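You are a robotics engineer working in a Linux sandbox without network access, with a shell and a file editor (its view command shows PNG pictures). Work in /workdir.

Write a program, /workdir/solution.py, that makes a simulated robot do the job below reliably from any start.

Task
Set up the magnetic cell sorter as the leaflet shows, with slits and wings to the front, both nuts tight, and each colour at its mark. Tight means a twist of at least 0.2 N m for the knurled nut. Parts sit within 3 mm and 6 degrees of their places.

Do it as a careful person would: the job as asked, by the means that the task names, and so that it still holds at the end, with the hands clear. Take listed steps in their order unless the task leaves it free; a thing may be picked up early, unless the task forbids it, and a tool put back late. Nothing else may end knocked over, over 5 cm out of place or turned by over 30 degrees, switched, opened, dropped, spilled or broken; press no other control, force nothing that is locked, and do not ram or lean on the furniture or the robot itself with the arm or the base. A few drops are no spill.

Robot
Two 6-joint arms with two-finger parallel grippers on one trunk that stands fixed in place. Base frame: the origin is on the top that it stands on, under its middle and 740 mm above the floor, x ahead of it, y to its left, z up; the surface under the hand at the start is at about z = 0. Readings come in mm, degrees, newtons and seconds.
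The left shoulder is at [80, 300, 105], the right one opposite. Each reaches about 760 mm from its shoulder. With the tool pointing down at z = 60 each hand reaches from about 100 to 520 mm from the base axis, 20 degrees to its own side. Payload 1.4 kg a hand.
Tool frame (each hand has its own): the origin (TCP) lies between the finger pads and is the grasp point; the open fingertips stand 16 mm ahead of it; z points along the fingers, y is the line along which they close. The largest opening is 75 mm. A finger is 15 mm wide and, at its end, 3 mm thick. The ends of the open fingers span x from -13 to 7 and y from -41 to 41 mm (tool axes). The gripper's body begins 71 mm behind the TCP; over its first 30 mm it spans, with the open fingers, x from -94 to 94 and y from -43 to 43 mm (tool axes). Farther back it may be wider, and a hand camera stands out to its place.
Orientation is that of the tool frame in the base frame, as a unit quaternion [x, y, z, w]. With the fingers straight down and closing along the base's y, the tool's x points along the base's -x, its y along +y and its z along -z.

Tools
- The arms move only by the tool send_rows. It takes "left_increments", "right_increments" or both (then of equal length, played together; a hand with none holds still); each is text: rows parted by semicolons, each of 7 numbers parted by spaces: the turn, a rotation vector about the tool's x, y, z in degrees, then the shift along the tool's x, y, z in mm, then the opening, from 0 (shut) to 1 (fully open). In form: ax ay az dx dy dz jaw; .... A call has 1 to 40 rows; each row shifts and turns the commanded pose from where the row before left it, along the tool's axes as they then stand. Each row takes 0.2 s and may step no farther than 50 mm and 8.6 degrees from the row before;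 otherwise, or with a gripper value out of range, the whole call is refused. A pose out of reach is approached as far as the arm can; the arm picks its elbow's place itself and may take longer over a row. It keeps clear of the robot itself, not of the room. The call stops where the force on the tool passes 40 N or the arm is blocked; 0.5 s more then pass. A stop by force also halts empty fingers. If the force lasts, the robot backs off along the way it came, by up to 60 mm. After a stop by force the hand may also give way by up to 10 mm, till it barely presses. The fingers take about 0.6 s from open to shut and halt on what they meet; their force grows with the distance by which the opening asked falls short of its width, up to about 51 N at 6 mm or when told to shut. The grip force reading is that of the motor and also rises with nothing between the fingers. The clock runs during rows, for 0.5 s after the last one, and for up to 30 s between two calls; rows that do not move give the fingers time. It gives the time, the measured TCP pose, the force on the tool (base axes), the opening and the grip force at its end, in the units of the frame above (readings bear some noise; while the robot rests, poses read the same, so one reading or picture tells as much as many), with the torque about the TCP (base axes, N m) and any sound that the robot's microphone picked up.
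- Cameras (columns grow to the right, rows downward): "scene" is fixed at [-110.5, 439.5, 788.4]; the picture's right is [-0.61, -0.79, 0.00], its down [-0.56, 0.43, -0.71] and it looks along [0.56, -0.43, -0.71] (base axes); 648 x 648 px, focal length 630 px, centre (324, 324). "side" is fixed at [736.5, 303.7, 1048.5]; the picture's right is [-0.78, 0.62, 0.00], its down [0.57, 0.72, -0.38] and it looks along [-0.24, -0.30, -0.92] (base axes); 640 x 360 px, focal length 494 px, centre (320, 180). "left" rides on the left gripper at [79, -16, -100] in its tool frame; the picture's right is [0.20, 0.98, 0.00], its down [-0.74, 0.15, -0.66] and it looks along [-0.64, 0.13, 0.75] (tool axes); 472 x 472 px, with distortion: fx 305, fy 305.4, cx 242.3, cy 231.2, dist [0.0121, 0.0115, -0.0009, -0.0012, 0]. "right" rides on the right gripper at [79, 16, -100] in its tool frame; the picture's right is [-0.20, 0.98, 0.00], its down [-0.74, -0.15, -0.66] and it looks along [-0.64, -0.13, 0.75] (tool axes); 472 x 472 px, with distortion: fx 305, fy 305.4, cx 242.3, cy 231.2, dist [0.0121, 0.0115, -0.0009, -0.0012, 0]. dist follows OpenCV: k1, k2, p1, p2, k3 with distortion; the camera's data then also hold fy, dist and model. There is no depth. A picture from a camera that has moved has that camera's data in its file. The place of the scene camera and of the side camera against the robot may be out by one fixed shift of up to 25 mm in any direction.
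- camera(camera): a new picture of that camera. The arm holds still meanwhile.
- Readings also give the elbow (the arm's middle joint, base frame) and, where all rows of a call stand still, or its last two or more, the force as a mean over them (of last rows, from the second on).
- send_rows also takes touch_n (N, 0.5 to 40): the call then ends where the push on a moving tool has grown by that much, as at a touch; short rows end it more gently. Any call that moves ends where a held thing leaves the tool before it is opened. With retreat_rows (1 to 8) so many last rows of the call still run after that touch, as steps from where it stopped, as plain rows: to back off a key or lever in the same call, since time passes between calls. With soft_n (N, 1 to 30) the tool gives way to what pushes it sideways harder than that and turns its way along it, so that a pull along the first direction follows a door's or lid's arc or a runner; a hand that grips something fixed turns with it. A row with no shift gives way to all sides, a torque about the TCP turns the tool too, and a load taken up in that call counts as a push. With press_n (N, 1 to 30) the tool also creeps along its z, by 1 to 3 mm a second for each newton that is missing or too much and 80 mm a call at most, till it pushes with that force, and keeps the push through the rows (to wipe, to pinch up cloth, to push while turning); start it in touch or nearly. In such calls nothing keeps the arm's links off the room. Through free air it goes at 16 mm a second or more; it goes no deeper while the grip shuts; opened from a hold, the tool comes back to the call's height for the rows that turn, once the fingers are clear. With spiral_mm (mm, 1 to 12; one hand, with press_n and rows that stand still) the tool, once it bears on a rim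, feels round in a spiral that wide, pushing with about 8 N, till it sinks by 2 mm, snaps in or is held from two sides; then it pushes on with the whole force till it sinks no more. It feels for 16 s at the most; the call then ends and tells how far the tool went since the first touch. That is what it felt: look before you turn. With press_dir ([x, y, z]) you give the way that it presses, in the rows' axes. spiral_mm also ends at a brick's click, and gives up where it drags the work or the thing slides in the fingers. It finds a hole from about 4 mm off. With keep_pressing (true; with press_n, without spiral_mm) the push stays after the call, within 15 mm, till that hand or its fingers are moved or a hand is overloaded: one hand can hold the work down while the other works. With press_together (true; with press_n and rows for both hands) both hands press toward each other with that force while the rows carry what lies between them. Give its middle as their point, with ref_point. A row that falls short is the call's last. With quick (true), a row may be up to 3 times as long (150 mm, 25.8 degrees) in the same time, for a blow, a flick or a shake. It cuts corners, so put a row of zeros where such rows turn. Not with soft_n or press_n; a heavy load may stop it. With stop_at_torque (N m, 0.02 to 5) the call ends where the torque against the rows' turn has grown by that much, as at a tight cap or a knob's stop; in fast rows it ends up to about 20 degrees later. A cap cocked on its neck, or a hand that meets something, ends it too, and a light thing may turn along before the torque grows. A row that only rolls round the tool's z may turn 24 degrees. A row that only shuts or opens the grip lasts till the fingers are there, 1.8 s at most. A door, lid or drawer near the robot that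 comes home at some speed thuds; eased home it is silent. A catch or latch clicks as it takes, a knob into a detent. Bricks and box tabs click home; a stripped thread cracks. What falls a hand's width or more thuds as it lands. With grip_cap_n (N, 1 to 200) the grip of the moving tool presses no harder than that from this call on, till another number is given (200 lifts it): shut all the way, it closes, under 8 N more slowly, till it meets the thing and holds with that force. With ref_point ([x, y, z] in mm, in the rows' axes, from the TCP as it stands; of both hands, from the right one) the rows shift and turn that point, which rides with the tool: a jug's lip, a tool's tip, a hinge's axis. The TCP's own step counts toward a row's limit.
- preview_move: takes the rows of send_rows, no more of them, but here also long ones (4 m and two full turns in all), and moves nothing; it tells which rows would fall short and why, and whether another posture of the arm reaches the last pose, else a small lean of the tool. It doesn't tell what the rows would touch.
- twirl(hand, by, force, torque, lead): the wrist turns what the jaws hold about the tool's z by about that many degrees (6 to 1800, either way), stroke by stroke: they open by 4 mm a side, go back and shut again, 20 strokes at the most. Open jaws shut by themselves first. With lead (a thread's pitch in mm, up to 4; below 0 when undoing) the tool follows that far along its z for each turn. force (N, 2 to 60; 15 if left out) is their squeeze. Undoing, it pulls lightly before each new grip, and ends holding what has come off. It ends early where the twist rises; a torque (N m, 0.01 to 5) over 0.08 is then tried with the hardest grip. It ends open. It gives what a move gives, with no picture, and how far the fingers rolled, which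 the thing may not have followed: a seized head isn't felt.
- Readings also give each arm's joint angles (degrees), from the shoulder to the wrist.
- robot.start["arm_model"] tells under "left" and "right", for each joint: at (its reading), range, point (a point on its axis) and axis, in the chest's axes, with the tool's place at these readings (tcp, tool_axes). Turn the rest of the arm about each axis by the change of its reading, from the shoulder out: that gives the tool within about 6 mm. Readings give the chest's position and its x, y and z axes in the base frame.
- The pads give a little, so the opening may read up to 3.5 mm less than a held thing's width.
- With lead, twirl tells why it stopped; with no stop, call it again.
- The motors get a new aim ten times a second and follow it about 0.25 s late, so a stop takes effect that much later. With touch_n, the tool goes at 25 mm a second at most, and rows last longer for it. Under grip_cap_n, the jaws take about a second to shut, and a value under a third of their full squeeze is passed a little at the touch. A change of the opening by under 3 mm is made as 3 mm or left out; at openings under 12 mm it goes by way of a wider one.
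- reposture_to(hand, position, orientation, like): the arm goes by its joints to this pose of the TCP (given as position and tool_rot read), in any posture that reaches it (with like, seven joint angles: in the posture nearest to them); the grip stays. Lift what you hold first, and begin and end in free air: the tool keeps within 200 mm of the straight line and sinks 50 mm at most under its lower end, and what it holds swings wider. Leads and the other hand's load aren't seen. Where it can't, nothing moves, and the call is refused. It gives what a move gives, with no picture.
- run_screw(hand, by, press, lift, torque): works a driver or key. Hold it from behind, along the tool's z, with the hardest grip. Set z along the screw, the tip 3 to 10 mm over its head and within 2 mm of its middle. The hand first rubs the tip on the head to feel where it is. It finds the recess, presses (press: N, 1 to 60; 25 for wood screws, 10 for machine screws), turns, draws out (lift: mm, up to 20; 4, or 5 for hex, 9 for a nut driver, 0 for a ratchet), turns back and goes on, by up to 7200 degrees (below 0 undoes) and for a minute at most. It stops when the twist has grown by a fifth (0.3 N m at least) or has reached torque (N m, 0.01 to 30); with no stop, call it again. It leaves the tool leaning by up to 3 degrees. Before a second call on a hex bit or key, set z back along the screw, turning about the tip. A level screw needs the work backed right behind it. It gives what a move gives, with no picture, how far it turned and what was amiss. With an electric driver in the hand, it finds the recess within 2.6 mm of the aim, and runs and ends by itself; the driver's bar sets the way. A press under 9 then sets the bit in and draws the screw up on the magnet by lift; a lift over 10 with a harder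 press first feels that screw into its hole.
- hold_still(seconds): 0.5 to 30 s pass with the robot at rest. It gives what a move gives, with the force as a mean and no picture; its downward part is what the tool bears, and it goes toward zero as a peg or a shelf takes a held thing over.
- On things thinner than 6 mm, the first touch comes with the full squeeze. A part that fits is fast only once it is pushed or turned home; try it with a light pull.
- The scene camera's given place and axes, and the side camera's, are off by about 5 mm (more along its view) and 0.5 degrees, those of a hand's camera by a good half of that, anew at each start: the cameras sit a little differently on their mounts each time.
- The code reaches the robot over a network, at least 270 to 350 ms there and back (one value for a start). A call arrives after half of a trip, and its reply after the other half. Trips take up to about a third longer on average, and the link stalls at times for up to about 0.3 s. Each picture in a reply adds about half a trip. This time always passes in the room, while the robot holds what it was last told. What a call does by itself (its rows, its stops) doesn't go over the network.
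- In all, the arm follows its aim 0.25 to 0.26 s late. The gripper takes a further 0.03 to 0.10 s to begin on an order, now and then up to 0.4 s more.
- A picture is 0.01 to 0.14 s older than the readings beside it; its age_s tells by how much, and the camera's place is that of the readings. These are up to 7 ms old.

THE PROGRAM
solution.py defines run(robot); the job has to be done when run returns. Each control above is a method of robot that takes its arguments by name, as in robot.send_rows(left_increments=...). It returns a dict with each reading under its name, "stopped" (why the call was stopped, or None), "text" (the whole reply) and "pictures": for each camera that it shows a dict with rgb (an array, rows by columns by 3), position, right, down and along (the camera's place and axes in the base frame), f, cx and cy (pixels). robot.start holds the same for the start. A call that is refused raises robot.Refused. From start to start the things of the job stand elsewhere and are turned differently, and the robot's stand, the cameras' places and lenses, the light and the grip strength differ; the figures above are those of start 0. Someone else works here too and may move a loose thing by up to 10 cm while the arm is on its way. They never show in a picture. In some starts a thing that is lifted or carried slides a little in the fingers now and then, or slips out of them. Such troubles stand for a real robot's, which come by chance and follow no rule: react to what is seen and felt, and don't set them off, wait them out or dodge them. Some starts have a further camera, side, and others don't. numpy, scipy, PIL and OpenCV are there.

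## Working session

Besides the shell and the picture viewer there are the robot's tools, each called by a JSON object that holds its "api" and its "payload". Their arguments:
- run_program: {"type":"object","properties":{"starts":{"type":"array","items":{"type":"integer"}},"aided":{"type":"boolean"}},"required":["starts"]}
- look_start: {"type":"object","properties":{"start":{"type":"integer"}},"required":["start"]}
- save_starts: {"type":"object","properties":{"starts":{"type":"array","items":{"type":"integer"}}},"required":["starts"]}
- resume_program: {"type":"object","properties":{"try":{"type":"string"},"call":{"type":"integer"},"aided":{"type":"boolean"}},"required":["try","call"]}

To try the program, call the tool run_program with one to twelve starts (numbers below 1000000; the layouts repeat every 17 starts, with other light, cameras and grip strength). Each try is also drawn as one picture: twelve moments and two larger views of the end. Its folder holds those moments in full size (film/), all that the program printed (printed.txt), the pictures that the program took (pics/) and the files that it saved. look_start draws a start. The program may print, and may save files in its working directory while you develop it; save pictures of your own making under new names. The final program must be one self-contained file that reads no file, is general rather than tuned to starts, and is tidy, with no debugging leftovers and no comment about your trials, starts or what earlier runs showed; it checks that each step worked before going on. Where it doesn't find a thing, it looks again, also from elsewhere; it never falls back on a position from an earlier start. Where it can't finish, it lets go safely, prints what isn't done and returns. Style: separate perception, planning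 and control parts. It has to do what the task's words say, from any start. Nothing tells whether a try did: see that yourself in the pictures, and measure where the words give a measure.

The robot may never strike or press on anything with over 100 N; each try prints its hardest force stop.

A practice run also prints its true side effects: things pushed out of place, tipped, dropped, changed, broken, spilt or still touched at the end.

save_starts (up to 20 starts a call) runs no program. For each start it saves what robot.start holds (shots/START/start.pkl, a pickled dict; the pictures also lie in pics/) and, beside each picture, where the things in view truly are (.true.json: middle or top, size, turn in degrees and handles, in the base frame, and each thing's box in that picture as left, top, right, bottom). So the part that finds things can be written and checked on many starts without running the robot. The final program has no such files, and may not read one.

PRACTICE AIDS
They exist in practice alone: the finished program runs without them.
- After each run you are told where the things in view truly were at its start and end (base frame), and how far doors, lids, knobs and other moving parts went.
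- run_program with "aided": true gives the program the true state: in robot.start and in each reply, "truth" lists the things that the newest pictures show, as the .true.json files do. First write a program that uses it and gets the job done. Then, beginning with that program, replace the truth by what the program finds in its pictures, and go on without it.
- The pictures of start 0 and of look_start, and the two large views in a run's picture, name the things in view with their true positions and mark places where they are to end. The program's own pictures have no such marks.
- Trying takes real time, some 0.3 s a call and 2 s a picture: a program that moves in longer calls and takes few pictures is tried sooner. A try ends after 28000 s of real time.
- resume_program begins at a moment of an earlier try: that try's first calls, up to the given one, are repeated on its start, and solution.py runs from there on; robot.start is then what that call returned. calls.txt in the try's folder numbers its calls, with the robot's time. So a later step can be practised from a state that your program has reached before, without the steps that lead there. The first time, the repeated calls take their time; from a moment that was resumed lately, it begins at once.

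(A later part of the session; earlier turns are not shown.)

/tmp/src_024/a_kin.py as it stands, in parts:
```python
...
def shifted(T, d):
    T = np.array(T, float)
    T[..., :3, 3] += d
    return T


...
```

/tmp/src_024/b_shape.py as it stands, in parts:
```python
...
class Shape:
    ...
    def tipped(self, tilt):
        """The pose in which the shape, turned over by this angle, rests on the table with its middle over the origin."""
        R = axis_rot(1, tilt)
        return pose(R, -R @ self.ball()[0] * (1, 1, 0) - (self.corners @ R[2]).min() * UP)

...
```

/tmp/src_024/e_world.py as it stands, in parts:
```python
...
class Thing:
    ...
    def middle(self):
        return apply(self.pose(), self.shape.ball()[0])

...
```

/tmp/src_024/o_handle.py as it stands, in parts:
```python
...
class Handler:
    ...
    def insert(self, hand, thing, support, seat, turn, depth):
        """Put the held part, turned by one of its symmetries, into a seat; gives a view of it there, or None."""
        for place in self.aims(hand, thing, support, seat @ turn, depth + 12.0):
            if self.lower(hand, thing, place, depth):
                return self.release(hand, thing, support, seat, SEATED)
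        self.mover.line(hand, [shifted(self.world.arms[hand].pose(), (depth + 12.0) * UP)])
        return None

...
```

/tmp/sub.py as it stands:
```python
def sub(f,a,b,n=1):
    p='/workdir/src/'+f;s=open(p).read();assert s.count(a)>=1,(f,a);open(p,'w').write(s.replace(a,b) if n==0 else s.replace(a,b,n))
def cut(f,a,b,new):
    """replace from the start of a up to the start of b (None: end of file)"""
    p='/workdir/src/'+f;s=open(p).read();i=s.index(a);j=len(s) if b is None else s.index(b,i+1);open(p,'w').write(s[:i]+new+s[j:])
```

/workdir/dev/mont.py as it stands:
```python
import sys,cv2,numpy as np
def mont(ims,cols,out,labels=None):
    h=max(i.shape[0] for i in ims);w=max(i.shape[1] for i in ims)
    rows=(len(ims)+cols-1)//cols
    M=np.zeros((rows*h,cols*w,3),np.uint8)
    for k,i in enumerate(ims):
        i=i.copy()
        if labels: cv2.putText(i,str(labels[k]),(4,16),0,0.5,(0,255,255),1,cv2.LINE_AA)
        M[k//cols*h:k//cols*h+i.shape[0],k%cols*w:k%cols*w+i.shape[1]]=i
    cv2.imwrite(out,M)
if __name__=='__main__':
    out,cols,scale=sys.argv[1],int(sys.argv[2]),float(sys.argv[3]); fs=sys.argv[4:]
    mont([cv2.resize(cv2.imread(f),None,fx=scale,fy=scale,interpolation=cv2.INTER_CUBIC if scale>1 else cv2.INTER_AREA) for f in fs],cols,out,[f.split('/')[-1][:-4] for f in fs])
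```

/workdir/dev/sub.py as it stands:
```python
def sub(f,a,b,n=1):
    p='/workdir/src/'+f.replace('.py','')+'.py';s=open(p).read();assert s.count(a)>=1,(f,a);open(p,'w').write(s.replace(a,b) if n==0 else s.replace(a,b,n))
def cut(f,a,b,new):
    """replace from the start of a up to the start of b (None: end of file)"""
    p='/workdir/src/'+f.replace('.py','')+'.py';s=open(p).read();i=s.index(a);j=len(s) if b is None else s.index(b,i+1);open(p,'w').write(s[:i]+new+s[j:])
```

```bash
cd /workdir; cat src/g_room.py; cat dev/rp.py; cat dev/overlay.py
```

```text
# ------------------------------------------------------- planning: free room

@lru_cache(maxsize=None)
def hand_points(hand, width):
    """Points on the fingers, the rail and the camera's cube (tool frame), each with a radius that fills the gaps."""
    solids, fingers, rail = gripper_shape(width).solids, Shape(), Shape()
    for k in (0, 2):
        fingers.hull(solids[k][0])
    for k in (1, 3, 4):
        rail.hull(solids[k][0])
    side = 1.0 if hand == "right" else -1.0
    axes = unit([(-0.2 * side, 0.98, 0), (-0.74, -0.15 * side, -0.66), (-0.64, -0.13 * side, 0.75)])
    cube = np.mgrid[-1:2, -1:2, -1:2].reshape(3, -1).T @ (11.5 * axes) + (86, 17.5 * side, -108)
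    rod = np.linspace((-10, 2 * side, -133), (76, 16 * side, -110), 7)[:, None] + [(0, -6, 5), (0, 6, 5)]
    fine, coarse = fingers.skin(7.0), np.vstack([rail.skin(14.0), cube, rod.reshape(-1, 3)])
    return np.vstack([fine, coarse]), np.repeat([0.0, 5.0], [len(fine), len(coarse)])


class Room:
    """A map of how high things stand on the table, which tells how near a posture of an arm comes to them."""

    CELL, CORNER, CELLS = 2.0, np.array([-200.0, -800.0]), (620, 720)
    LEVELS = np.array([2.0, 4.0, 8.0, 14.0, 22.0, 34.0, 46.0, 58.0, 70.0])
    FAR, OWN, APART = 22.0, 9.0, np.repeat([6.0, 20.0], [2, 20])

    def __init__(self, world, without=(), reserved=()):
        self.world = world
        self.height = np.full(self.CELLS, -100.0, np.float32)
        standing = [(t.shape, t.pose()) for t in world.known() if t not in without and not t.held]
        for shape, T in [(trunk_shape(), np.eye(4)), *standing, *reserved]:
            self.paint(shape, T)
        self.fence = ConvexHull(world.ground[:, :2]).equations
        maps, grown = [self.height], 0.0
        for level in self.LEVELS:
            n = int(round((level - grown) / self.CELL))
            y, x = np.ogrid[-n:n + 1, -n:n + 1]
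            maps.append(cv2.dilate(maps[-1], (x * x + y * y <= n * n + 0.6 * n).astype(np.uint8)))
            grown = level
        self.maps = np.stack(maps, -1)

    def cell(self, P):
        at = ((P[..., :2] - self.CORNER) / self.CELL + 0.5).astype(int)
        return at[..., 0].clip(0, self.CELLS[0] - 1), at[..., 1].clip(0, self.CELLS[1] - 1)

    def paint(self, shape, T):
        for corners, planes in shape.solids:
            P, normals = apply(T, corners), planes[:, :3] @ T[:3, :3].T
            (i0, j0), (i1, j1) = self.cell(P.min(0)), self.cell(P.max(0))
            xy = np.stack(np.mgrid[i0:i1 + 1, j0:j1 + 1], -1) * self.CELL + self.CORNER
            rest = 0.5 - (xy @ normals[:, :2].T + planes[:, 3] - normals @ T[:3, 3])
            up = normals[:, 2] >= 0
            z = rest / np.where(up, normals[:, 2] + 1e-6, normals[:, 2] - 1e-6)
            top, bottom = z[..., up].min(-1), np.where(up, P[:, 2].min(), z).max(-1)
            part = self.height[i0:i1 + 1, j0:j1 + 1]
            np.maximum(part, np.where(top >= bottom, top, -100.0), out=part)

    def gaps(self, P, radii=0.0, levels=slice(0, 7)):
        """The least gap between each list of spheres and the things."""
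        above = P[..., 2:] - self.maps[self.cell(P)][..., levels]
        return (np.minimum(above, np.append(0.0, self.LEVELS)[levels]).max(-1) - radii).min(-1)

    def lets_pass(self, shape, track):
        """Whether a shape that slides along a track comes no nearer to the things than it starts, or than 4 mm."""
        gaps = self.gaps(carry(track, shape.skin(10.0) * (1, 1, 0)))
        return bool((gaps >= min(gaps[0], 4.0)).all())

    def clearance(self, hand, q, width, cargo=None, floor=0.0, alone=False):
        """The least gap, FAR at most, between the arm in each posture and anything else.

        `cargo` are points of a held thing in the tool frame; `floor` is added to gaps to the bare table;
        with `alone` the other arm is taken to make way.
        """
        arm, other = self.world.arms[hand], self.world.arms[other_than(hand)]
        radii = arm.kin.RADII
        balls, T = arm.kin.spheres(q)
        balls, (points, girth) = apply(arm.foot, balls), hand_points(hand, int(width))
        if cargo is not None:
            points, girth = np.vstack([points, cargo]), np.append(girth, np.full(len(cargo), 2.0))
        points = carry(arm.foot @ T, points)
        limb = balls[..., arm.kin.LIMB, :]
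        gap = np.minimum(self.gaps(points, girth), self.gaps(limb, radii[arm.kin.LIMB], slice(5, None)))
        gap = np.minimum(gap, np.minimum(points[..., 2].min(-1) + floor, (limb[..., 2] - radii[arm.kin.LIMB]).min(-1)))
        beyond = (balls[..., :2] @ self.fence[:, :2].T + self.fence[:, 2]).max(-1) + radii
        gap = np.minimum(gap, self.FAR - beyond.max(-1))
        theirs = apply(other.foot, other.kin.spheres(other.true_joints())[0])[:2 if alone else None]
        wide = (radii + self.APART)[:len(theirs)]
        gap = np.minimum(gap, self.between(balls, radii, theirs, wide))
        own, front = balls[..., arm.kin.STATIC, :], arm.kin.WRIST_ON
        gap = np.minimum(gap, self.between(balls[..., front, :], radii[front], own, radii[arm.kin.STATIC] + self.OWN))
        if cargo is not None:
            some = points[..., -len(cargo)::len(cargo) // 25 + 1, :]
            gap = np.minimum(gap, self.between(some, np.zeros(1), theirs, wide))
            gap = np.minimum(gap, self.between(some, np.zeros(1), own, radii[arm.kin.STATIC]))
        return np.minimum(gap, self.FAR)

    @staticmethod
    def between(A, a, B, b):
        apart = np.linalg.norm(A[..., :, None, :] - B[..., None, :, :], axis=-1)
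        return (apart - a[:, None] - b).min((-1, -2))


class Router:
    """Finds a way for an arm through free room, as corners of a path in joint angles."""

    LEVER = np.array([7.0, 7.0, 6.0, 4.0, 3.5, 2.5])
    BACKWARD = np.array([(0, -8, 0, 0, 0, 0), (0, -16, 4, 0, 0, 0), (0, -16, 22, 0, 0, 0), (0, -30, 25, 0, 0, 0),
                         (0, -10, 10, -15, 0, 0), (0, -28, 0, 0, 0, 0), (0, -50, 50, 10, 0, 0), (0, 5, -25, 10, 0, 0),
                         (0, 0, -15, 0, 0, 0)], float)
    UPWARD = np.array([(0, 30), (0, 70), (0, 120), (-15, 70), (-20, 140), (-35, 190)], float)

    def __init__(self, room, hand, width, cargo=None):
        self.room, self.hand, self.width, self.cargo = room, hand, width, cargo
        self.arm, self.rng = room.world.arms[hand], np.random.default_rng(0)

    def gap(self, q):
        return self.room.clearance(self.hand, q, self.width, self.cargo)

    @classmethod
    def length(cls, a, b):
        return np.linalg.norm((np.asarray(b) - a) * cls.LEVER, axis=-1)

    def free(self, a, b):
        """Whether a straight piece keeps the wanted gap, less near the two ends of the whole way."""
        for step in (45.0, 9.0):
            q = np.linspace(a, b, int(self.length(a, b) / step) + 2)
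            least = np.min([gap - 3.0 + 0.12 * self.length(end, q) for end, gap in self.ends], 0)
            if (self.gap(q) < np.minimum(least, self.wanted)).any():
                return False
        return True

    def raised(self, q):
        """Postures with the hand higher or drawn back from where it is at q."""
        T = self.arm.kin.forward(q)
        up = pose(T[:3, :3] @ axis_rot(1, self.UPWARD[:, 0]), T[:3, 3] + self.UPWARD[:, 1:] * UP)
        return [*(q + self.BACKWARD), *self.arm.kin.inverse(up)[0]]

    def find(self, start, goal):
        """The corners after the start, or None."""
        self.ends = [(q, self.gap(q)) for q in (start, goal)]
        for self.wanted in (18.0, 11.0, 5.0, 3.0):
            way = self.search(start, goal)
            if way is not None:
                return way
        return None

    def search(self, start, goal):
        if self.free(start, goal):
            return [goal]
        nodes = [start, goal] + self.raised(start) + self.raised(goal) + self.raised((start + goal) / 2)
        blocked = {(0, 1)}
        for _ in range(3):
            nodes = np.array(nodes)
            usable = (self.arm.kin.room(nodes) > 3) & (self.gap(nodes) > 3)
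            cost = self.length(nodes[:, None], nodes[None]) + 60.0
            cost[2:][~usable[2:]] = cost[:, 2:][:, ~usable[2:]] = np.inf
            checked = set()
            for _ in range(150):
                for i, j in blocked:
                    cost[i, j] = cost[j, i] = np.inf
                before = dijkstra(np.where(np.isfinite(cost), cost, 0), indices=1, return_predecessors=True)[1]
                if before[0] < 0:
                    break
                way = [0]
                while way[-1] != 1:
                    way.append(before[way[-1]])
                for edge in zip(way, way[1:]):
                    if edge not in checked and not self.free(*nodes[list(edge)]):
                        blocked.add(edge)
                        break
                    checked.add(edge)
                else:
                    return list(nodes[way[1:]])
            share = self.rng.uniform(-0.1, 1.1, (25, 1))
            more = start + share * (goal - start) + self.rng.normal((0, -15, 0, 0, 0, 0), (18, 18, 22, 22, 20, 30), (25, 6))
            nodes = list(nodes) + list(more)
        return None
"""replay tools: exec this; R(run) -> replies; job=replay(run,upto,frm) re-runs the program offline on the recorded replies"""
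import sys,pickle,json,os,glob,time
for f in sorted(glob.glob('/workdir/src/[a-y]_*.py'))+['/workdir/dev/overlay.py']: exec(compile(open(f).read(),f,'exec'))
np.set_printoptions(precision=2,suppress=True,linewidth=200);sys.path.insert(0,'/workdir/dev')
from mont import mont
exec(open('/workdir/dev/plan.py').read())
P=builtins.print
ArmModel.mishaps=np.zeros((0,4,4))
def rdir(run): return glob.glob('/workdir/runs/'+run)[0] if '*' in run else '/workdir/runs/'+run
def R(run):
    d=rdir(run);L=[];f=open(d+'/replies.pkl','rb')
    try:
        while True: L.append(pickle.load(f))
    except EOFError: pass
    base=int(open(d+'/resumed.txt').read().split('/st')[-1][:-4]) if os.path.exists(d+'/resumed.txt') else 0
    pics=sorted(glob.glob(d+'/pics/*.png'),key=lambda p:int(os.path.basename(p).split('_')[0]));cams=[k for k,e in enumerate(L) if e[0]=='camera']
    assert len(pics)>=len(cams),(len(pics),len(cams))
    for k,p in zip(cams,pics[len(pics)-len(cams):]):
        c=L[k][1]['camera'];assert p.endswith(c+'.png');L[k][2]['file']=p
    return {base+k:e for k,e in enumerate(L)}
def with_rgb(e):
    name,kw,r=e
    if name=='start': return dict(r,pictures={c:dict(p,rgb=cv2.imdecode(p['rgb'],1)) for c,p in r['pictures'].items()})
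    if name=='camera': return dict(r,pictures={kw['camera']:dict(r['pictures'][kw['camera']],rgb=cv2.imread(r['file'])[...,::-1].copy())})
    return r
class Halt(BaseException): pass
class Refused(Exception): pass
class Player:
    Refused=Refused
    def __init__(s,L,n,upto): s.L,s.n,s.upto=L,n,upto;s.start=with_rgb(L[min(L)])
    def __getattr__(s,name):
        def call(**kw):
            s.n+=1
            if s.n>s.upto or s.n not in s.L: raise Halt()
            e=s.L[s.n]
            if e[0]!=name or e[1].get('camera')!=kw.get('camera'): P('diverged at',s.n,name,e[0]);raise Halt()
            if 'refused' in e[2]: raise s.Refused(e[2]['refused'])
            return with_rgb(e)
        return call
VIEWS={}
wrapm(Driver,'picture',after=lambda s,v,c:VIEWS.__setitem__(TAP.n,v))
def state(run,upto):
    n=max([k for k in (int(os.path.basename(p)[2:-4]) for p in glob.glob(rdir(run)+'/st*.pkl')) if k<upto],default=0)
    return n,loads(rdir(run)+'/st%d.pkl'%n) if n else None
def replay(run,upto,frm=None,log=False):
    global TAP,JOB
    L=R(run);n=0 if frm==0 else max([k for k in (int(os.path.basename(p)[2:-4]) for p in glob.glob(rdir(run)+'/st*.pkl')) if k<(frm or upto-1)+1],default=0)
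    TAP=Tap(Player(L,n,upto),False);TAP.record=False;TAP.n=n;VIEWS.clear()
    if log: TAP.log=sys.stdout
    try:
        if n: JOB=loads(rdir(run)+'/st%d.pkl'%n);JOB.drive.robot=TAP;JOB.work()
        else: _run(TAP)
    except Halt: pass
    return JOB
def shown(w,v,things,scale=2,crop=True):
    """picture with the believed outline (magenta) and matched points (green: fits, red: not)"""
    w.recall(v);im=cv2.resize(v.picture.rgb.clip(0,255).astype(np.uint8)[...,::-1],None,fx=scale,fy=scale,interpolation=cv2.INTER_CUBIC);sc=w.screens(v);txt=[];U=[]
    for t in things:
        f=w.fit(v,t,sc);txt.append('%s q%.2f n%.0f sh%.2f w%.0f su%.0f'%(t.name,f.quality,f.count,f.share,f.weight.sum(),f.surprise))
        if hasattr(f,'residual') and len(f.residual)==len(f.points):
            for p in v.picture.project(apply(f.start,f.points[:,:3])): cv2.circle(im,tuple(((p+.5)*scale).astype(int).tolist()),0,(255,0,255),-1)
            for p,r,u in zip(f.uv,f.residual,f.used): cv2.circle(im,tuple(((p+.5)*scale).astype(int).tolist()),1,(0,255,0) if abs(r)<1 and u>.5 else (0,0,255),-1)
            U.append(f.uv)
    if crop and U:
        U=np.vstack(U)*scale;c=(U.min(0)+U.max(0))/2;h=max(np.ptp(U,axis=0).max()/2+25,60);im=cv2.getRectSubPix(im,(int(2*h),int(2*h)),tuple(c.tolist()))
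    im=cv2.resize(im,(420,int(420*im.shape[0]/im.shape[1])),interpolation=cv2.INTER_AREA)
    for k,s in enumerate(txt): cv2.putText(im,s,(3,34+14*k),0,.42,(0,255,255),1,cv2.LINE_AA)
    return im


# ================= development overlay (not part of the program) =================
import pickle, io, zlib, builtins, traceback, time as _time, os
class P_(pickle.Pickler):
    def persistent_id(s,o):
        if isinstance(o,Tap): return 'TAP'
        return o.__name__ if isinstance(o,type) and globals().get(o.__name__) is o else None
class U_(pickle.Unpickler):
    def persistent_load(s,n): return globals()[n]
def dumps(o):
    b=io.BytesIO();P_(b).dump(o);return zlib.compress(b.getvalue(),1)
def loads(f): return U_(io.BytesIO(zlib.decompress(open(f,'rb').read()))).load()
TAP=None
class Tap:
    def __init__(s,robot,record=True):
        s.robot,s.start,s.Refused,s.n,s.t,s.truth=robot,robot.start,robot.Refused,0,robot.start['time_s'],None
        s.log=open('log.txt' if record else os.devnull,'w',buffering=1);s.rec=open('replies.pkl' if record else os.devnull,'wb');s.keep('start',{},robot.start)
    def keep(s,name,kw,r):
        if 'pictures' in r: r=dict(r,pictures={c:dict(p,rgb=cv2.imencode('.png',np.asarray(p['rgb']))[1] if name=='start' else None) for c,p in r['pictures'].items()})
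        pickle.dump((name,kw,r),s.rec);s.rec.flush()
    def __getattr__(s,name):
        def call(**kw):
            try: r=getattr(s.robot,name)(**kw)
            except s.Refused as e: s.keep(name,kw,{'refused':str(e)});s.n+=1;note('REFUSED',name,e);raise
            s.n+=1;s.t=r.get('time_s',s.t);s.keep(name,kw,r)
            if r.get('truth'): s.truth=r['truth']
            if r.get('stopped') or 'out of reach' in r.get('text',''): note('STOP',r.get('stopped') or 'out of reach')
            if 'sound' in r.get('text','').lower(): note('SOUND',[l for l in r['text'].split('\n') if 'sound' in l.lower()])
            return r
        return call
def note(*a): builtins.print('[%d %.0fs]'%(TAP.n,TAP.t),*a,file=TAP.log)
def print(*a):
    note('>>',*a)
    if not str(a[0]).startswith(('Taking','Tight','Laying','Drawing','Moving','Setting')): builtins.print('[%d]'%TAP.n,*a)
def _f(v,n=1): return '('+' '.join('%.*f'%(n,x) for x in np.ravel(v))+')'
NAMES={'stand':'sorter stand','rack':'collecting rack','bar':'magnet bar','tube':'collecting tube','column':'separation column','strainer':'cell strainer','nut':'knurled nut'}
def versus(t):
    T=TAP.truth;T=T['things'] if isinstance(T,dict) else T
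    c=[x for x in T or () if x['name']==NAMES.get(t.kind)]
    if not c or not t.known: return ''
    m=t.middle();x=min(c,key=lambda x:np.linalg.norm(m-x['centre']))
    return 'err%s'%_f(m-x['centre'],0)+('' if t.kind in('tube','nut','strainer') else ' yaw %.0f'%wrap(yaw_of(t.pose())-x['yaw']))+(' TILT %d'%x['tilt'] if x['tilt']>3 else '')
def wrapm(cls,name,before=None,after=None):
    f=getattr(cls,name)
    def g(s,*a,**k):
        if before: before(s,*a,**k)
        r=f(s,*a,**k)
        if after: after(s,r,*a,**k)
        return r
    setattr(cls,name,g)
def _look(s,v,cam):
    w=s.world;h=[t for t in w.things if t.parent in w.arms.values()] or [t for t in [JOB.handler.touched] if t]
    note('  look',cam,'seen',sum(x is True for x in v.verdict.values()),'missed',[t.name for t,x in v.verdict.items() if x is False],'|',*['%s %s %s'%(t.name,v.verdict.get(t),versus(t)) for t in h+[w.stand]*(w.stand not in h)],*[_f(t.local[:3,3]) for t in h if t.known and (t.held or t.kind=='nut')])
wrapm(Scout,'look',after=_look)
def _tilt(T): return np.degrees(np.arccos(np.clip(-T[2,2],-1,1)))
wrapm(Handler,'grasp',before=lambda s,h,t,g,*a,**k:note(' grasp',h,t.name,_f(t.middle(),0),'tilt %.0f'%_tilt(t.pose()@g),'grip',_f(g[:3,3],0),'q',_f(s.drive.joints(h,t.pose()@g),0)))
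wrapm(Handler,'shut',after=lambda s,r,h,w,f:note('  shut %.1f'%s.world.arms[h].width))
wrapm(Handler,'lay',before=lambda s,h,t,p:note(' lay',t.name,_f(p[:2,3],0),'yaw %.0f'%yaw_of(p)))
wrapm(Handler,'lower',after=lambda s,r,h,t,p,d:note('  lower',r,_f(untwist(inv(p)@t.pose())),'F',_f(s.drive.reply[h+'_wrist_force'],0),'q',_f(s.world.arms[h].q,0)))
wrapm(Handler,'tow',before=lambda s,t:note(' tow',t.hand,t.post,_f(t.track[0][:2,3],0),'%.0f'%yaw_of(t.track[0]),'->',_f(t.track[-1][:2,3],0),'%.0f'%yaw_of(t.track[-1])))
wrapm(Handler,'drag',after=lambda s,r,h,T:note('  drag miss',_f(s.drive.miss(h,T[-1])),'F',_f(s.drive.reply[h+'_wrist_force'],0)))
wrapm(Handler,'rake',before=lambda s,t,p:note(' rake',p.hand,t.name,'gripped' if p.gripped else 'tip','tilt %.0f'%_tilt(p.tools[0]),_f(p.track[0][:2,3],0),'%.0f'%yaw_of(p.track[0]),'->',_f(p.track[-1][:2,3],0),'%.0f'%yaw_of(p.track[-1])))
wrapm(Driver,'settle',after=lambda s,r,h,T,point=(0,0,0),*a,**k:None if r else note('  unsettled',_f(s.miss(h,T,point))))
wrapm(Scout,'locate',after=lambda s,r,t,*a:note(' locate',t.name,r,*((_f(t.pose()[:3,3],0),'yaw %.0f up %.2f'%(yaw_of(t.pose()),t.pose()[2,2]),versus(t)) if t.known else ())))
wrapm(Tightener,'wrench',after=lambda s,r,h,*a:note('  wrench',r,'%.2f'%s.torque(h)))
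wrapm(Mover,'travel',after=lambda s,r,h,q:None if r else note('  no way',h,_f(s.world.arms[h].q,0),_f(q,0)))
def _survey(s,r):
    note('survey: unknown',[t.name for t in s.world.things if not t.known],*['%s %s'%(t.name,versus(t)) for t in (s.world.stand,s.world.rack,s.world.bar)],'lying',[t.name for t in s.world.known() if t.pose()[2,2]<.7])
wrapm(Scout,'survey',after=_survey)
wrapm(Job,'recover',before=lambda s,e:None if isinstance(e,(Trouble,TAP.Refused)) else (note('BUG',''.join(traceback.format_exception(e))),builtins.print('BUG',''.join(traceback.format_exception(e))[-500:])))
wrapm(Handler,'scrape',after=lambda s,r,h,t,p:note('  scraped',_f(t.pose()[:2,3],0),'%.0f'%yaw_of(t.pose()),versus(t),'F',_f(s.drive.reply[h+'_wrist_force'],0)))
def _save(s,*a):
    if TAP.record and TAP.n!=getattr(s,'saved',None):
        s.saved=TAP.n;s.drive.reply={k:v for k,v in s.drive.reply.items() if k!='pictures'};open('st%d.pkl'%TAP.n,'wb').write(dumps(s))
wrapm(Job,'step',before=_save)
_Job_init=Job.__init__
def _init(s,robot):
    global JOB
    JOB=s;_Job_init(s,robot)
Job.__init__=_init
_run=run
def run(robot,record=True):
    global TAP,JOB
    TAP=Tap(robot,record);TAP.record=record;t0=_time.process_time()
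    try:
        if robot.start['time_s']>0:
            f=open('/workdir/dev/resume.txt').read().split();JOB=loads(f[0]);TAP.n=JOB.saved;JOB.drive.robot=TAP;open('resumed.txt','w').write(f[0]) if record else 0
            JOB.MOST_STEPS=int(f[1]) if len(f)>1 else 160
            JOB.work()
            if len(f)<2: JOB.finish()
        else: _run(TAP)
    except Exception:
        if not record: raise
        note(traceback.format_exc());builtins.print(traceback.format_exc()[-700:])
    builtins.print('calls',TAP.n,'time %.0f cpu %.0f'%(TAP.t,_time.process_time()-t0))
```

```bash
cd /workdir; grep -n "def tipped" -A22 src/b_shape.py; cat src/f_find.py
```

```text
104:    def tipped(self, tilt):
105-        """The pose in which the shape, turned over by this angle, rests on the table with its middle over the origin."""
106-        R = axis_rot(1, tilt)
107-        return pose(R, -R @ self.ball()[0] * (1, 1, 0) - (self.corners @ R[2]).min() * UP)
108-
109-    def skin(self, spacing):
110-        """Points on the solids' surfaces, about this far apart."""
111-        found = []
112-        for corners, _ in self.solids:
113-            for a, b, c in corners[ConvexHull(corners).simplices]:
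114-                n = int(2 * max(np.linalg.norm(b - a), np.linalg.norm(c - a), np.linalg.norm(c - b)) / spacing) + 1
115-                i, j = np.nonzero(np.add.outer(np.arange(n + 1), np.arange(n + 1)) <= n)
116-                found.append(a + np.outer(i, b - a) / n + np.outer(j, c - a) / n)
117-        points = np.vstack([self.corners] + found)
118-        return points[np.unique((points / spacing).round(), axis=0, return_index=True)[1]]
119-
120-    def outline(self, eye):
121-        """The outline points that face a camera at `eye`, in the shape's frame."""
122-        view = eye - self.points[:, :3]
123-        dist = np.linalg.norm(view, axis=1)
124-        shown = ((view * self.front).sum(1) > 0.06 * dist) | ~self.front.any(1)
125-        rows = [self.points[shown & ((view * self.back).sum(1) <= 0)]]
126-        for x, y, z0, z1, r, tone, weight in self.cones:


# ------------------------------------------------ perception: finding things

class Finder:
    """Finds things anywhere on the table, from views whose cameras are roughly known."""

    REGION = np.array([[-120.0, -760.0], [1000.0, 560.0]])
    MIDDLE = {"tube": 55.5, "strainer": 18.0, "nut": 10.0}
    TUMBLED = {"tube": (), "strainer": (63.0, 180.0), "nut": (50.0, 180.0)}     # tilts at which they rest, other than lying flat
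    PRINTS = {"red": ((135, 209), (0, 116), (-134, 27), (1, 218), (-133, 118), (134, 115), (0, 34)),
              "purple": ((135, 48), (-133, 151), (1, 61))}

    def __init__(self, world):
        self.world = world

    @staticmethod
    def on_level(view, uv, z):
        """Where the rays of pixels meet a level plane; far away for those that do not."""
        d = view.picture.rays(uv) @ view.T[:3, :3].T
        return view.T[:3, 3] + d * (z - view.T[2, 3]) / np.minimum(d[..., 2:], -1e-3)

    def patches(self, view, colour, z, least, most):
        """Middles of the patches of a colour that would measure least to most mm across at a height."""
        found = []
        for blob in view.picture.blobs(colour, 0.25, 5):
            uv = (blob.min(0) + blob.max(0)) / 2
            p = self.on_level(view, uv, z)
            size = np.ptp(blob, axis=0).max() * apply(inv(view.T), p)[2] / view.picture.f[0]
            if least < size < most and self.inside(p):
                found.append(p)
        return found

    def inside(self, p):
        return bool((p[:2] > self.REGION[0]).all() and (p[:2] < self.REGION[1]).all())

    # -- large things, each from one view

    def beam_guesses(self, view, thing):
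        colour, length, top = ("red", 158.0, RACK_TOP) if thing.kind == "rack" else ("purple", 224.0, BAR_TOP)
        for blob in view.picture.blobs(colour, 0.25, 80):
            points = self.on_level(view, blob[::len(blob) // 1500 + 1], 0.7 * top)[:, :2]
            (x, y), (a, b), yaw = cv2.minAreaRect(points.astype(np.float32))
            a, b, yaw = (a, b, yaw) if a > b else (b, a, yaw + 90)
            if 0.5 * length < a < 1.2 * length + 50 and 22 < b < 110 and self.inside(np.array([x, y])):
                for along in (0,) if a > length - 8 else (-(length - a) / 2, (length - a) / 2):
                    for turn in (0, 180) if thing.kind == "bar" else (0,):
                        yield flat_pose(x, y, yaw) @ flat_pose(along, 0, turn), thing.shape

    def stand_guesses(self, view):
        """The four marks lie in a row; they also tell the order of the colours."""
        marks = [(c, p) for c in COLOURS for p in self.patches(view, c, BASE_TOP, 9, 36)]
        for first, a in marks:
            for last, b in marks:
                if first != last and abs(np.linalg.norm(b - a) - 3 * PITCH) < 18:
                    between = [[c for c, p in marks if np.linalg.norm(p - a - (b - a) * k / 3) < 8] for k in (1, 2)]
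                    if all(between) and len({first, last, between[0][0], between[1][0]}) == 4:
                        row = flat_pose(*(a + b)[:2] / 2, np.degrees(np.arctan2(*(b - a)[1::-1])))
                        yield row @ pose(p=(0, 40.8, 0)), stand_shape((first, between[0][0], between[1][0], last))

    def large(self, view, thing, screens):
        """The best match for the stand, the rack or the bar anywhere in a view, or None."""
        best, own = None, thing.shape
        for guess, thing.shape in list(self.stand_guesses(view) if thing.kind == "stand" else self.beam_guesses(view, thing)):
            fit = self.world.fit(view, thing, screens, guess, resting(5, 3))
            if fit.quality > 0.62 and fit.count > 30 and (best is None or fit.score() > best.score()):
                best = fit
        thing.shape = own
        return best

    # -- other things, from several views

    def judge(self, thing, guess, sigma, views, most=6):
        """Refine a guessed pose over the nearest views; gives the mean quality, the pose and the fits."""
        turn = adjoint(pose(guess[:3, :3].T))
        S, fits = turn @ np.diag(np.square(sigma, dtype=float)) @ turn.T, []
        middle = apply(guess, thing.shape.ball()[0])
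        for view in sorted(views, key=lambda v: np.linalg.norm(v.T[:3, 3] - middle) / v.picture.f[0]):
            A = inv(view.T) @ guess
            if len(fits) < most and view.picture.sees(apply(A, thing.shape.ball()[0]), -40):
                fit = Fit(view.picture, thing.shape, A, S + np.diag([0.5] * 3 + [0] * 3),
                          self.world.shown(view, thing, view.screens))
                if fit.share > 0.45:
                    fits.append(fit)
                    if fit.quality > 0.5:
                        guess = view.T @ fit.A
                        S = S @ np.linalg.inv(np.eye(6) + 0.3 * fit.likelihood()[0] @ S)
        return (sum(f.quality for f in fits) / (len(fits) + 0.3)), guess, fits

    def spots(self, views, colour, z, size):
        """Places at a height where the views agree on a small patch of a colour, best first."""
        seen = [[p for p in self.patches(v, colour, z, 0.35 * size, 1.7 * size)
                 if self.world.clear(v.picture, v.screens, apply(inv(v.T), p[None]))[0]] for v in views]
        ranked = []
        for p in [p for some in seen for p in some]:
            near = [min(some, key=lambda s: np.linalg.norm(s - p)) if some else None for some in seen]
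            agree = [q is not None and np.linalg.norm(q - p) < 9 for q in near]
            against = sum(self.world.clear(v.picture, v.screens, apply(inv(v.T), p[None]))[0]
                          for v, yes in zip(views, agree) if not yes)
            ranked.append((sum(agree) - 0.5 * against, np.mean([q for q, yes in zip(near, agree) if yes], 0)))
        best = []
        for score, p in sorted(ranked, key=lambda r: -r[0]):
            if score > 0 and all(np.linalg.norm(p - q) > 14 for q in best):
                best.append(p)
        return best

    def postures(self, thing, views, tumbled):
        """(quality, pose) for the places where a small coloured thing may stand or lie, best first."""
        colour, middle, foot = thing.colour or "brass", self.MIDDLE[thing.kind], HOLDER_FLOOR.get(thing.kind, 0.0)
        found = []
        for p in self.spots(views, colour, foot + middle, 27)[:5]:
            quality, T, _ = self.judge(thing, pose(p=(p[0], p[1], foot)), resting(3, 0.1), views)
            found.append((quality, levelled(T, foot)))
        for tilt in (90.0, *(self.TUMBLED[thing.kind] if tumbled else ())):
            rest = thing.shape.tipped(tilt)
            x, _, z = apply(rest, (0, 0, middle))
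            for p in self.spots(views, colour, z, 27)[:5]:
                tries = [flat_pose(p[0], p[1], yaw) @ shifted(rest, (-x, 0, 0)) for yaw in range(0, 360 if tilt < 180 else 1, 30)]
                T = max((self.judge(thing, T, (3, 3, 0.2, 0.3, 0.3, 12), views, 2)[:2] for T in tries), key=lambda r: r[0])[1]
                quality, T, _ = self.judge(thing, T, (2, 2, 0.3, 1, 1, 6), views)
                found.append((quality - (0.03 if tilt == 90 and thing.kind != "nut" else 0.08 if tumbled else 0.15), T))
        return sorted(found, key=lambda r: -r[0])

    def slab_guesses(self, thing, views, count=4):
        """Poses where the views, laid onto the height of a holder's top, show a light oblong of its size."""
        cell, (lo, hi) = 4.0, (thing.shape.corners.min(0), thing.shape.corners.max(0))
        grid = np.stack(np.meshgrid(*[np.arange(a, b, cell) for a, b in self.REGION.T], [hi[2]], indexing="ij"), -1)[:, :, 0]
        total, shown = np.zeros((2,) + grid.shape[:2], np.float32), np.full(grid.shape[:2], 1.0, np.float32)
        for view in views:
            X = apply(inv(view.T), grid)
            ok = self.world.clear(view.picture, view.screens, X[::3, ::3].reshape(-1, 3)).reshape(X[::3, ::3].shape[:2])
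            ok = cv2.erode(np.kron(ok, np.ones((3, 3), np.uint8))[:len(X), :X.shape[1]], np.ones((5, 5)))
            light = cv2.GaussianBlur(view.picture.sample(view.picture.project(X).clip(-9, 9999)).min(-1), (0, 0), 0.7)
            slope = np.array(np.gradient(light))
            total += ok * slope / (np.hypot(*slope) + 8.0)
            shown += ok
        slope, rim = total / shown, thing.shape.points[thing.shape.points[:, 11] > 0]
        found, half = [], int(hi[0] / cell) + 4
        for yaw in range(0, 180, 3):
            R = axis_rot(2, yaw)
            at = ((rim[:, :3] - (lo + hi) / 2) @ R.T / cell).round().astype(int) + half
            kernels = np.zeros((2, 2 * half + 1, 2 * half + 1), np.float32)
            for k in (0, 1):
                np.add.at(kernels[k], (at[:, 0], at[:, 1]), -(rim[:, 6:9] @ R.T)[:, k])
            score = sum(cv2.filter2D(slope[k], -1, kernels[k]) for k in (0, 1))
            for _ in range(3):
                i, j = np.unravel_index(score.argmax(), score.shape)
                found.append((score[i, j], flat_pose(*grid[i, j, :2], yaw)))
                score[max(i - 8, 0):i + 9, max(j - 8, 0):j + 9] = 0
        best = []
        for _, T in sorted(found, key=lambda r: -r[0]):
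            if len(best) < count and all(np.linalg.norm(T[:3, 3] - B[:3, 3]) > 25 for B in best):
                best.append(T)
        return [T @ pose(p=-(lo + hi) / 2 * (1, 1, 0)) for T in best]

    def leaflet_guesses(self, views, count=4):
        """Poses that lay the leaflet's red and purple drawings onto patches of these colours."""
        marks = {colour: np.array([on_leaflet(*at) for at in places]) for colour, places in self.PRINTS.items()}
        turns, guesses = axis_rot(2, np.arange(0, 360, 6)), []
        for colour, points in marks.items():
            for point in points[:3]:
                for p in self.spots(views, colour, point[2], 40)[:4]:
                    guesses.append(pose(turns, (p - turns @ point) * (1, 1, 0)))
        if not guesses:
            return []
        guesses, score = np.concatenate(guesses), 0
        for view in views:
            A = inv(view.T) @ guesses
            facing = inv(A)[:, 1, 3] < 0.58 * inv(A)[:, 2, 3] - 50
            for colour, points in marks.items():
                apart = cv2.distanceTransform((~view.picture.mask(colour, 0.2)).astype(np.uint8), cv2.DIST_L2, 3)
                X = carry(A, points)
                miss = view.picture.sample(view.picture.project(X).clip(-9, 9999), apart) * X[..., 2] / view.picture.f[0]
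                score = score + (view.picture.sees(X) * facing[:, None] * (np.exp(-(miss / 12) ** 2) - 0.3)).sum(1)
        return guesses[np.argsort(-score)[:count]]

    # -- the whole table

    def settle(self, views):
        for view in views:
            self.world.recall(view)
            view.screens = self.world.screens(view)

    def track_large(self, view):
        """Find or follow the stand, the bar and the rack, and with them correct the view's camera."""
        world, seen = self.world, False
        for thing in (world.stand, world.bar, world.rack):
            if world.observe(view, [thing]).get(thing):
                seen = True
                continue
            fit = self.large(view, thing, world.screens(view))
            if fit is None:
                continue
            if not thing.known:
                T = view.T @ fit.A
                thing.shape = fit.shape
                thing.put(None, levelled(T), resting(60, 20))
            if world.plausible(view, thing, fit):
                world.accept(view, thing, fit)
                seen = True
        return seen

    def find_small(self, things, views, tumbled=False):
        """Give each of these tubes, strainers and nuts the best place that nothing else has taken, by choice near its last one."""
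        offers, last = [], [thing.middle() for thing in things if thing.known]
        for thing in things:
            thing.local = None
        self.settle(views)
        for key in {(t.kind, t.colour) for t in things}:
            alike = [t for t in things if (t.kind, t.colour) == key]
            offers += [(quality + 0.15 * any(np.linalg.norm(T[:3, 3] - p) < 70.0 for p in last), T, alike)
                       for quality, T in self.postures(alike[0], views, tumbled) if quality > 0.5]
        for _, T, alike in sorted(offers, key=lambda offer: -offer[0]):
            thing = next((t for t in alike if not t.known), None)
            if thing is not None:
                middle = apply(T, (0, 0, self.MIDDLE[thing.kind]))
                points = np.array([middle, (*middle[:2], 5.0)])
                if all(t.shape.distance(apply(inv(t.pose()), points)).min() > 3 for t in self.world.known()
                       if t.small or thing.kind != "tube" or T[2, 2] < 0.7):
                    thing.put(None, T, resting(2, 0.1) if abs(T[2, 2]) > 0.7 else (2, 2, 0.5, 2, 2, 5))

    def find_fixture(self, thing, guesses, views, sigma, least=0.6):
        rough = [self.judge(thing, T, sigma, views, 3)[:2] for T in guesses]
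        fine = [self.judge(thing, T, resting(2, 1), views, 8) for _, T in sorted(rough, key=lambda r: -r[0])[:4]]
        quality, T, _ = max(fine, key=lambda r: r[0], default=(0, None, None))
        if quality > least:
            thing.put(None, levelled(T), resting(2, 1))
            self.settle(views)

    def find_columns(self, views):
        """The columns stand off the middle of their holder, which tells its front."""
        holder, columns = self.world.column_holder, self.world.columns
        self.find_fixture(holder, self.slab_guesses(holder, views), views, resting(3, 2))
        if holder.known:
            ways = (holder.local, holder.local @ flat_pose(0, 2 * holder.shape.ball()[0][1], 180))
            merit = [sum(self.judge(columns[0], T @ holder_slot("column", i), resting(0.7, 0.1), views, 8)[0]
                         for i in range(4)) for T in ways]
            holder.put(None, ways[np.argmax(merit)], resting(2, 1))
            for i, column in enumerate(columns):
                column.put(holder, holder_slot("column", i), (0.3, 0.3, 0.1, 0.4, 0.4, 1.5))

    def find_tubes(self, views):
        """Find the holder, by its tubes if they show well, and tell which colour stands in which hole."""
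        holder, tubes = self.world.tube_holder, self.world.tubes
        at = np.array([p[:2] for t in tubes for p in self.spots(views, t.colour, HOLDER_FLOOR["tube"] + self.MIDDLE["tube"], 27)[:1]])
        guesses = self.slab_guesses(holder, views)
        if len(at) == 4:
            along = np.linalg.svd(at - at.mean(0))[2][0]
            guesses.append(flat_pose(*at.mean(0), np.degrees(np.arctan2(along[1], along[0]))))
        best = (2.0, None, None)
        for guess in guesses:
            quality, T, _ = self.judge(holder, guess, resting(3, 2), views, 8)
            if quality > 0.3:
                merit = np.array([[self.colour_share(t, T @ holder_slot("tube", i), views) for i in range(4)] for t in tubes])
                rows, holes = linear_sum_assignment(-merit)
                best = max(best, (quality + merit[rows, holes].sum(), T, holes), key=lambda r: r[0])
        if best[1] is not None:
            holder.put(None, levelled(best[1]), resting(2, 1))
            for tube, hole in zip(tubes, best[2]):
                tube.put(holder, holder_slot("tube", hole), (0.3, 0.3, 0.1, 0.7, 0.7, 0.1))

    def colour_share(self, thing, T, views):
        """In what share of the views that show it the middle of a thing has its colour."""
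        hits = []
        for view in views:
            X = apply(inv(view.T) @ T, [(0, 0, self.MIDDLE[thing.kind])])
            if self.world.clear(view.picture, view.screens, X, thing)[0]:
                x, y = view.picture.project(X)[0].round().astype(int)
                hits.append(view.picture.mask(thing.colour, 0.2)[y - 2:y + 3, x - 2:x + 3].any())
        return sum(hits) / (len(hits) + 0.3)

    def find_rest(self, views):
        world = self.world
        self.settle(views)
        if not world.leaflet.known:
            self.find_fixture(world.leaflet, self.leaflet_guesses(views), views, resting(7, 4), 0.45)
        if not world.column_holder.known:
            self.find_columns(views)
        if not world.tube_holder.known:
            self.find_tubes(views)
        if not world.spare_holder.known:
            self.settle(views)
            self.find_fixture(world.spare_holder, self.slab_guesses(world.spare_holder, views), views, resting(3, 2))
        self.find_small([t for t in world.tubes + world.strainers + world.nuts if not t.known], views)

    def build(self, views):
        """Work out the cameras' errors and the places of all things from the views of a survey."""
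        world = self.world
        for view in views:
            world.recall(view)
            world.sight_fingers(view)
        waiting = sorted(views, key=lambda v: v.name in HANDS)
        for _ in range(2):
            waiting = [view for view in waiting if not self.track_large(view)]
        self.find_rest(views)
        for camera in world.cameras.values():
            camera.forget()
        for thing in world.known():
            if thing.parent is None and thing.local[2, 2] > 0.7:
                thing.put(None, thing.local, resting(8, 3))
        for view in views:
            world.recall(view)
            world.sight_fingers(view)
        for things in ([world.stand, world.bar, world.rack, world.column_holder, world.tube_holder, world.spare_holder],
                       world.tubes + world.strainers + world.nuts):
            for view in views:
                world.observe(view, things)
        self.chart(views)

    def chart(self, views):
        """The table reaches at least round the things, and between their extremes as far as it looks bare."""
        world = self.world
        self.settle(views)
        for thing in world.known():
            corners = apply(thing.pose(), thing.shape.corners)
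            world.claim(corners, 5.0 if thing is world.leaflet else 90.0)
            world.table = np.vstack([world.table, corners])
        lo, hi = world.table.min(0), world.table.max(0)
        grid = np.stack(np.meshgrid(np.arange(lo[0], hi[0], 20.0), np.arange(lo[1], hi[1], 20.0), [0.0]), -1).reshape(-1, 3)
        points, votes = grid[:, None] + 25.0 * axis_rot(2, [0, 90, 180, 270])[:, :, 0], 0
        for view in views:
            X = apply(inv(view.T), points)
            rgb = view.picture.sample(view.picture.project(X).clip(-9, 9999)) / Picture.GREY
            bare = (np.abs(rgb.mean(-1) - 1.0) < 0.3) & (np.ptp(rgb, axis=-1) < 0.1)
            votes = votes + world.clear(view.picture, view.screens, X.reshape(-1, 3)).reshape(bare.shape) * np.where(bare, 1, -1)
        world.table = np.vstack([world.table, grid[(votes > 0).all(1)]])
        world.table = world.table[ConvexHull(world.table[:, :2]).vertices]
        world.claim(world.table, 5.0)

    # -- things that have moved

    def votes(self, thing, views):
        """In how many more of the views a thing shows at its believed place than is missed there."""
        verdicts = []
        for view in views:
            self.world.recall(view)
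            verdicts.append(self.world.verdict(view, thing, self.world.fit(view, thing, self.world.screens(view))))
        return verdicts.count(True) - verdicts.count(False)

    def recognise(self, thing, views, guesses):
        """Whether a thing shows where it is believed to be or, if it is lost, at one of these (support, pose) pairs."""
        if thing.known:
            return self.votes(thing, views) > 0
        for support, local in guesses:
            thing.put(support, local, SEATED if support else resting(2.0, 2.0))
            if self.votes(thing, views) > 0:
                return True
        thing.parent = thing.local = None
        return False

    def find_large(self, thing, views):
        found = []
        for view in views:
            self.world.recall(view)
            fit = self.large(view, thing, view.screens)
            found += [(fit.score(), view.T @ fit.A, fit.shape)] if fit else []
        if found:
            _, T, thing.shape = max(found, key=lambda r: r[0])
            thing.put(None, levelled(T), resting(4, 2))

    def find_holder(self, holder, views):
        """Find a holder that has been pushed; it is taken to have turned by less than a right angle."""
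        before, middle = holder.local, holder.shape.ball()[0]
        guesses = [T for T in self.slab_guesses(holder, views, 8) if np.linalg.norm(T[:3, 3] - before[:3, 3]) < 130.0]
        guesses = [T if T[:3, 0] @ before[:3, 0] > 0 else T @ flat_pose(0, 2 * middle[1], 180) for T in guesses]
        self.find_fixture(holder, guesses, views, resting(3, 2))

    def seek(self, thing, views):
        """Search the views for a thing; gives whether it was found. If not, the belief stays as it was."""
        world, parent, local = self.world, thing.parent, thing.local
        before = thing.pose() if thing.known else None
        self.settle(views)
        if thing.kind in ("stand", "rack", "bar"):
            self.find_large(thing, views)
        elif before is None and thing.kind not in ("strainer", "nut"):
            self.find_rest(views)
        elif thing.kind in self.MIDDLE:
            self.find_small([thing], views, tumbled=True)
        elif thing.kind.endswith("holder"):
            self.find_holder(thing, views)
        if thing.known and thing.local is not local:
            for view in views:
                world.observe(view, [thing])
            if self.votes(thing, views) > 0:
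                if parent is not None and np.abs(thing.pose()[:3, 2:] - before[:3, 2:]).max() < 3.0:
                    thing.put(parent, local, SEATED)
                thing.seated, thing.misses = thing.seated and thing.parent is not None, 0
                return True
        if local is None:
            thing.local = None
        else:
            thing.put(parent, local, SEATED if parent else resting(1.0, 0.5))
        return False
```

```bash
cd /workdir; grep -n "0\.7\b" src/*.py | cut -c1-170; cat dev/sub.py
```

```text
src/b_shape.py:6:    "red": (1.0, -0.5, -0.5), "purple": (0.3, -1.0, 0.7), "green": (-0.6, 1.0, -0.4),
src/b_shape.py:8:    "brass": (0.7, 0.3, -1.0), "dark": (-0.33, -0.34, -0.33), "light": (0.33, 0.34, 0.33),
src/c_parts.py:116:    for (x0, u0), (x1, u1), tone, weight in (((-209, 0), (209, 301), "light", 0.7), ((72, 15), (193, 77), "dark", 2.0)):
src/e_world.py:91:    USUAL = np.array([[0, 0.3, -1.0, 0.7, -0.2, 0], [0, 0.27, -0.12, 0, -0.1, 0], [0, 0.05, 0.27, 0.38, 0.6, 0],
src/e_world.py:487:        if view.name in HANDS and thing.parent is None and fit.share > 0.3 and (fit.quality < 0.7 or fit.surprise > 14.0):
src/e_world.py:490:                if self.verdict(view, thing, wide) and wide.quality > max(0.7, fit.quality + (0.15 if fit.surprise < 14.0 else -0.05)):
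src/f_find.py:42:            points = self.on_level(view, blob[::len(blob) // 1500 + 1], 0.7 * top)[:, :2]
src/f_find.py:133:            light = cv2.GaussianBlur(view.picture.sample(view.picture.project(X).clip(-9, 9999)).min(-1), (0, 0), 0.7)
src/f_find.py:219:                       if t.small or thing.kind != "tube" or T[2, 2] < 0.7):
src/f_find.py:220:                    thing.put(None, T, resting(2, 0.1) if abs(T[2, 2]) > 0.7 else (2, 2, 0.5, 2, 2, 5))
src/f_find.py:236:            merit = [sum(self.judge(columns[0], T @ holder_slot("column", i), resting(0.7, 0.1), views, 8)[0]
src/f_find.py:260:                tube.put(holder, holder_slot("tube", hole), (0.3, 0.3, 0.1, 0.7, 0.7, 0.1))
src/f_find.py:299:            if thing.parent is None and thing.local[2, 2] > 0.7:
src/h_grips.py:18:    "rack": Handling(38.0, 200.0, 0.05, (24.0, 31.0), FRAME_TOP - BASE_TOP, 0.8, 0.7),
src/h_grips.py:23:    "strainer": Handling(22.0, 14.0, 0.0, (19.0,), STRAINER_NECK, 0.7, 1.2, 7.0),
src/h_grips.py:80:    if abs(axis[2]) > 0.7:
src/h_grips.py:88:    tools = shifted(tools, -R[:, :, 2] * (np.maximum(T[2, 3] * (axis[2] > 0.7) + 2.5 - lowest, 0) / -R[:, 2, 2])[:, None])
src/h_grips.py:172:        if self.thing.small and T[2, 2] < 0.7:
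src/i_rake.py:60:        inside = self.thing.shape.distance(apply(inv(self.T), spatial(spot + along * ahead, 0.7 * self.top))) < 1.0
src/j_stand.py:63:                self.tables[hand, kind] = 0.7 * cost + 0.3 * maximum_filter(cost, 3, mode=("nearest", "wrap"))
src/m_drive.py:111:        aims.insert(0, arm.q + 0.7 * self.band(hand, arm.q) * np.clip((path[0] - arm.q) / 0.2, -1, 1) + self.lead(hand, arm.q))
src/o_handle.py:123:        view = self.release(hand, thing, None, rest, resting(2.5, 2.0) if place[2, 2] > 0.7 else (3, 3, 0.5, 2, 2, 5))
def sub(f,a,b,n=1):
    p='/workdir/src/'+f.replace('.py','')+'.py';s=open(p).read();assert s.count(a)>=1,(f,a);open(p,'w').write(s.replace(a,b) if n==0 else s.replace(a,b,n))
def cut(f,a,b,new):
    """replace from the start of a up to the start of b (None: end of file)"""
    p='/workdir/src/'+f.replace('.py','')+'.py';s=open(p).read();i=s.index(a);j=len(s) if b is None else s.index(b,i+1);open(p,'w').write(s[:i]+new+s[j:])
```

```bash
cd /workdir; sed -n 1,60p src/a_kin.py | grep -n "UP\b\|^def \|^[A-Z]" ; python3 - <<'E'
import sys;sys.path.insert(0,'dev')
from sub import sub,cut
sub('h_grips','    if abs(axis[2]) > 0.7:','    if abs(axis[2]) > ERECT:')
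sub('h_grips','(axis[2] > 0.7)','(axis[2] > ERECT)')
cut('h_grips','        if self.thing.small and T[2, 2] < 0.7:','        return found\n\n    def free_places','''        if self.thing.small and T[2, 2] < ERECT:
            found.append((shifted(T, -self.thing.middle() * (1, 1, 0)), np.arange(0, 360 if T[2, 2] > -ERECT else 1, 30)))
            if T[2, 2] < -0.3:
                found.append((self.thing.shape.tipped(90.0), np.arange(0, 360, 30)))
''')
sub('f_find','T[2, 2] < 0.7):','T[2, 2] < ERECT):')
sub('f_find','abs(T[2, 2]) > 0.7','abs(T[2, 2]) > ERECT')
sub('f_find','thing.local[2, 2] > 0.7','thing.local[2, 2] > ERECT')
sub('o_handle','place[2, 2] > 0.7','place[2, 2] > ERECT')
E
sed -n 1,30p src/a_kin.py
```

```text
15:UP = np.array([0.0, 0.0, 1.0])
16:HANDS = ("left", "right")
21:def other_than(hand):
25:def unit(v):
30:def wrap(deg):
34:def axis_rot(axis, deg):
46:def pose(R=None, p=(0.0, 0.0, 0.0)):
57:def flat_pose(x, y, yaw, z=0.0):
from collections import Counter
from contextlib import contextmanager
from functools import cached_property, lru_cache
from itertools import product
from typing import NamedTuple

import cv2
import numpy as np
from scipy.ndimage import map_coordinates, maximum_filter, maximum_filter1d
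from scipy.optimize import linear_sum_assignment
from scipy.sparse.csgraph import dijkstra
from scipy.spatial import ConvexHull
from scipy.spatial.transform import Rotation as Rot

UP = np.array([0.0, 0.0, 1.0])
HANDS = ("left", "right")


# ---------------------------------------------------------------- geometry

def other_than(hand):
    return HANDS[hand == "left"]


def unit(v):
    v = np.asarray(v, float)
    return v / np.linalg.norm(v, axis=-1, keepdims=True)


def wrap(deg):
```

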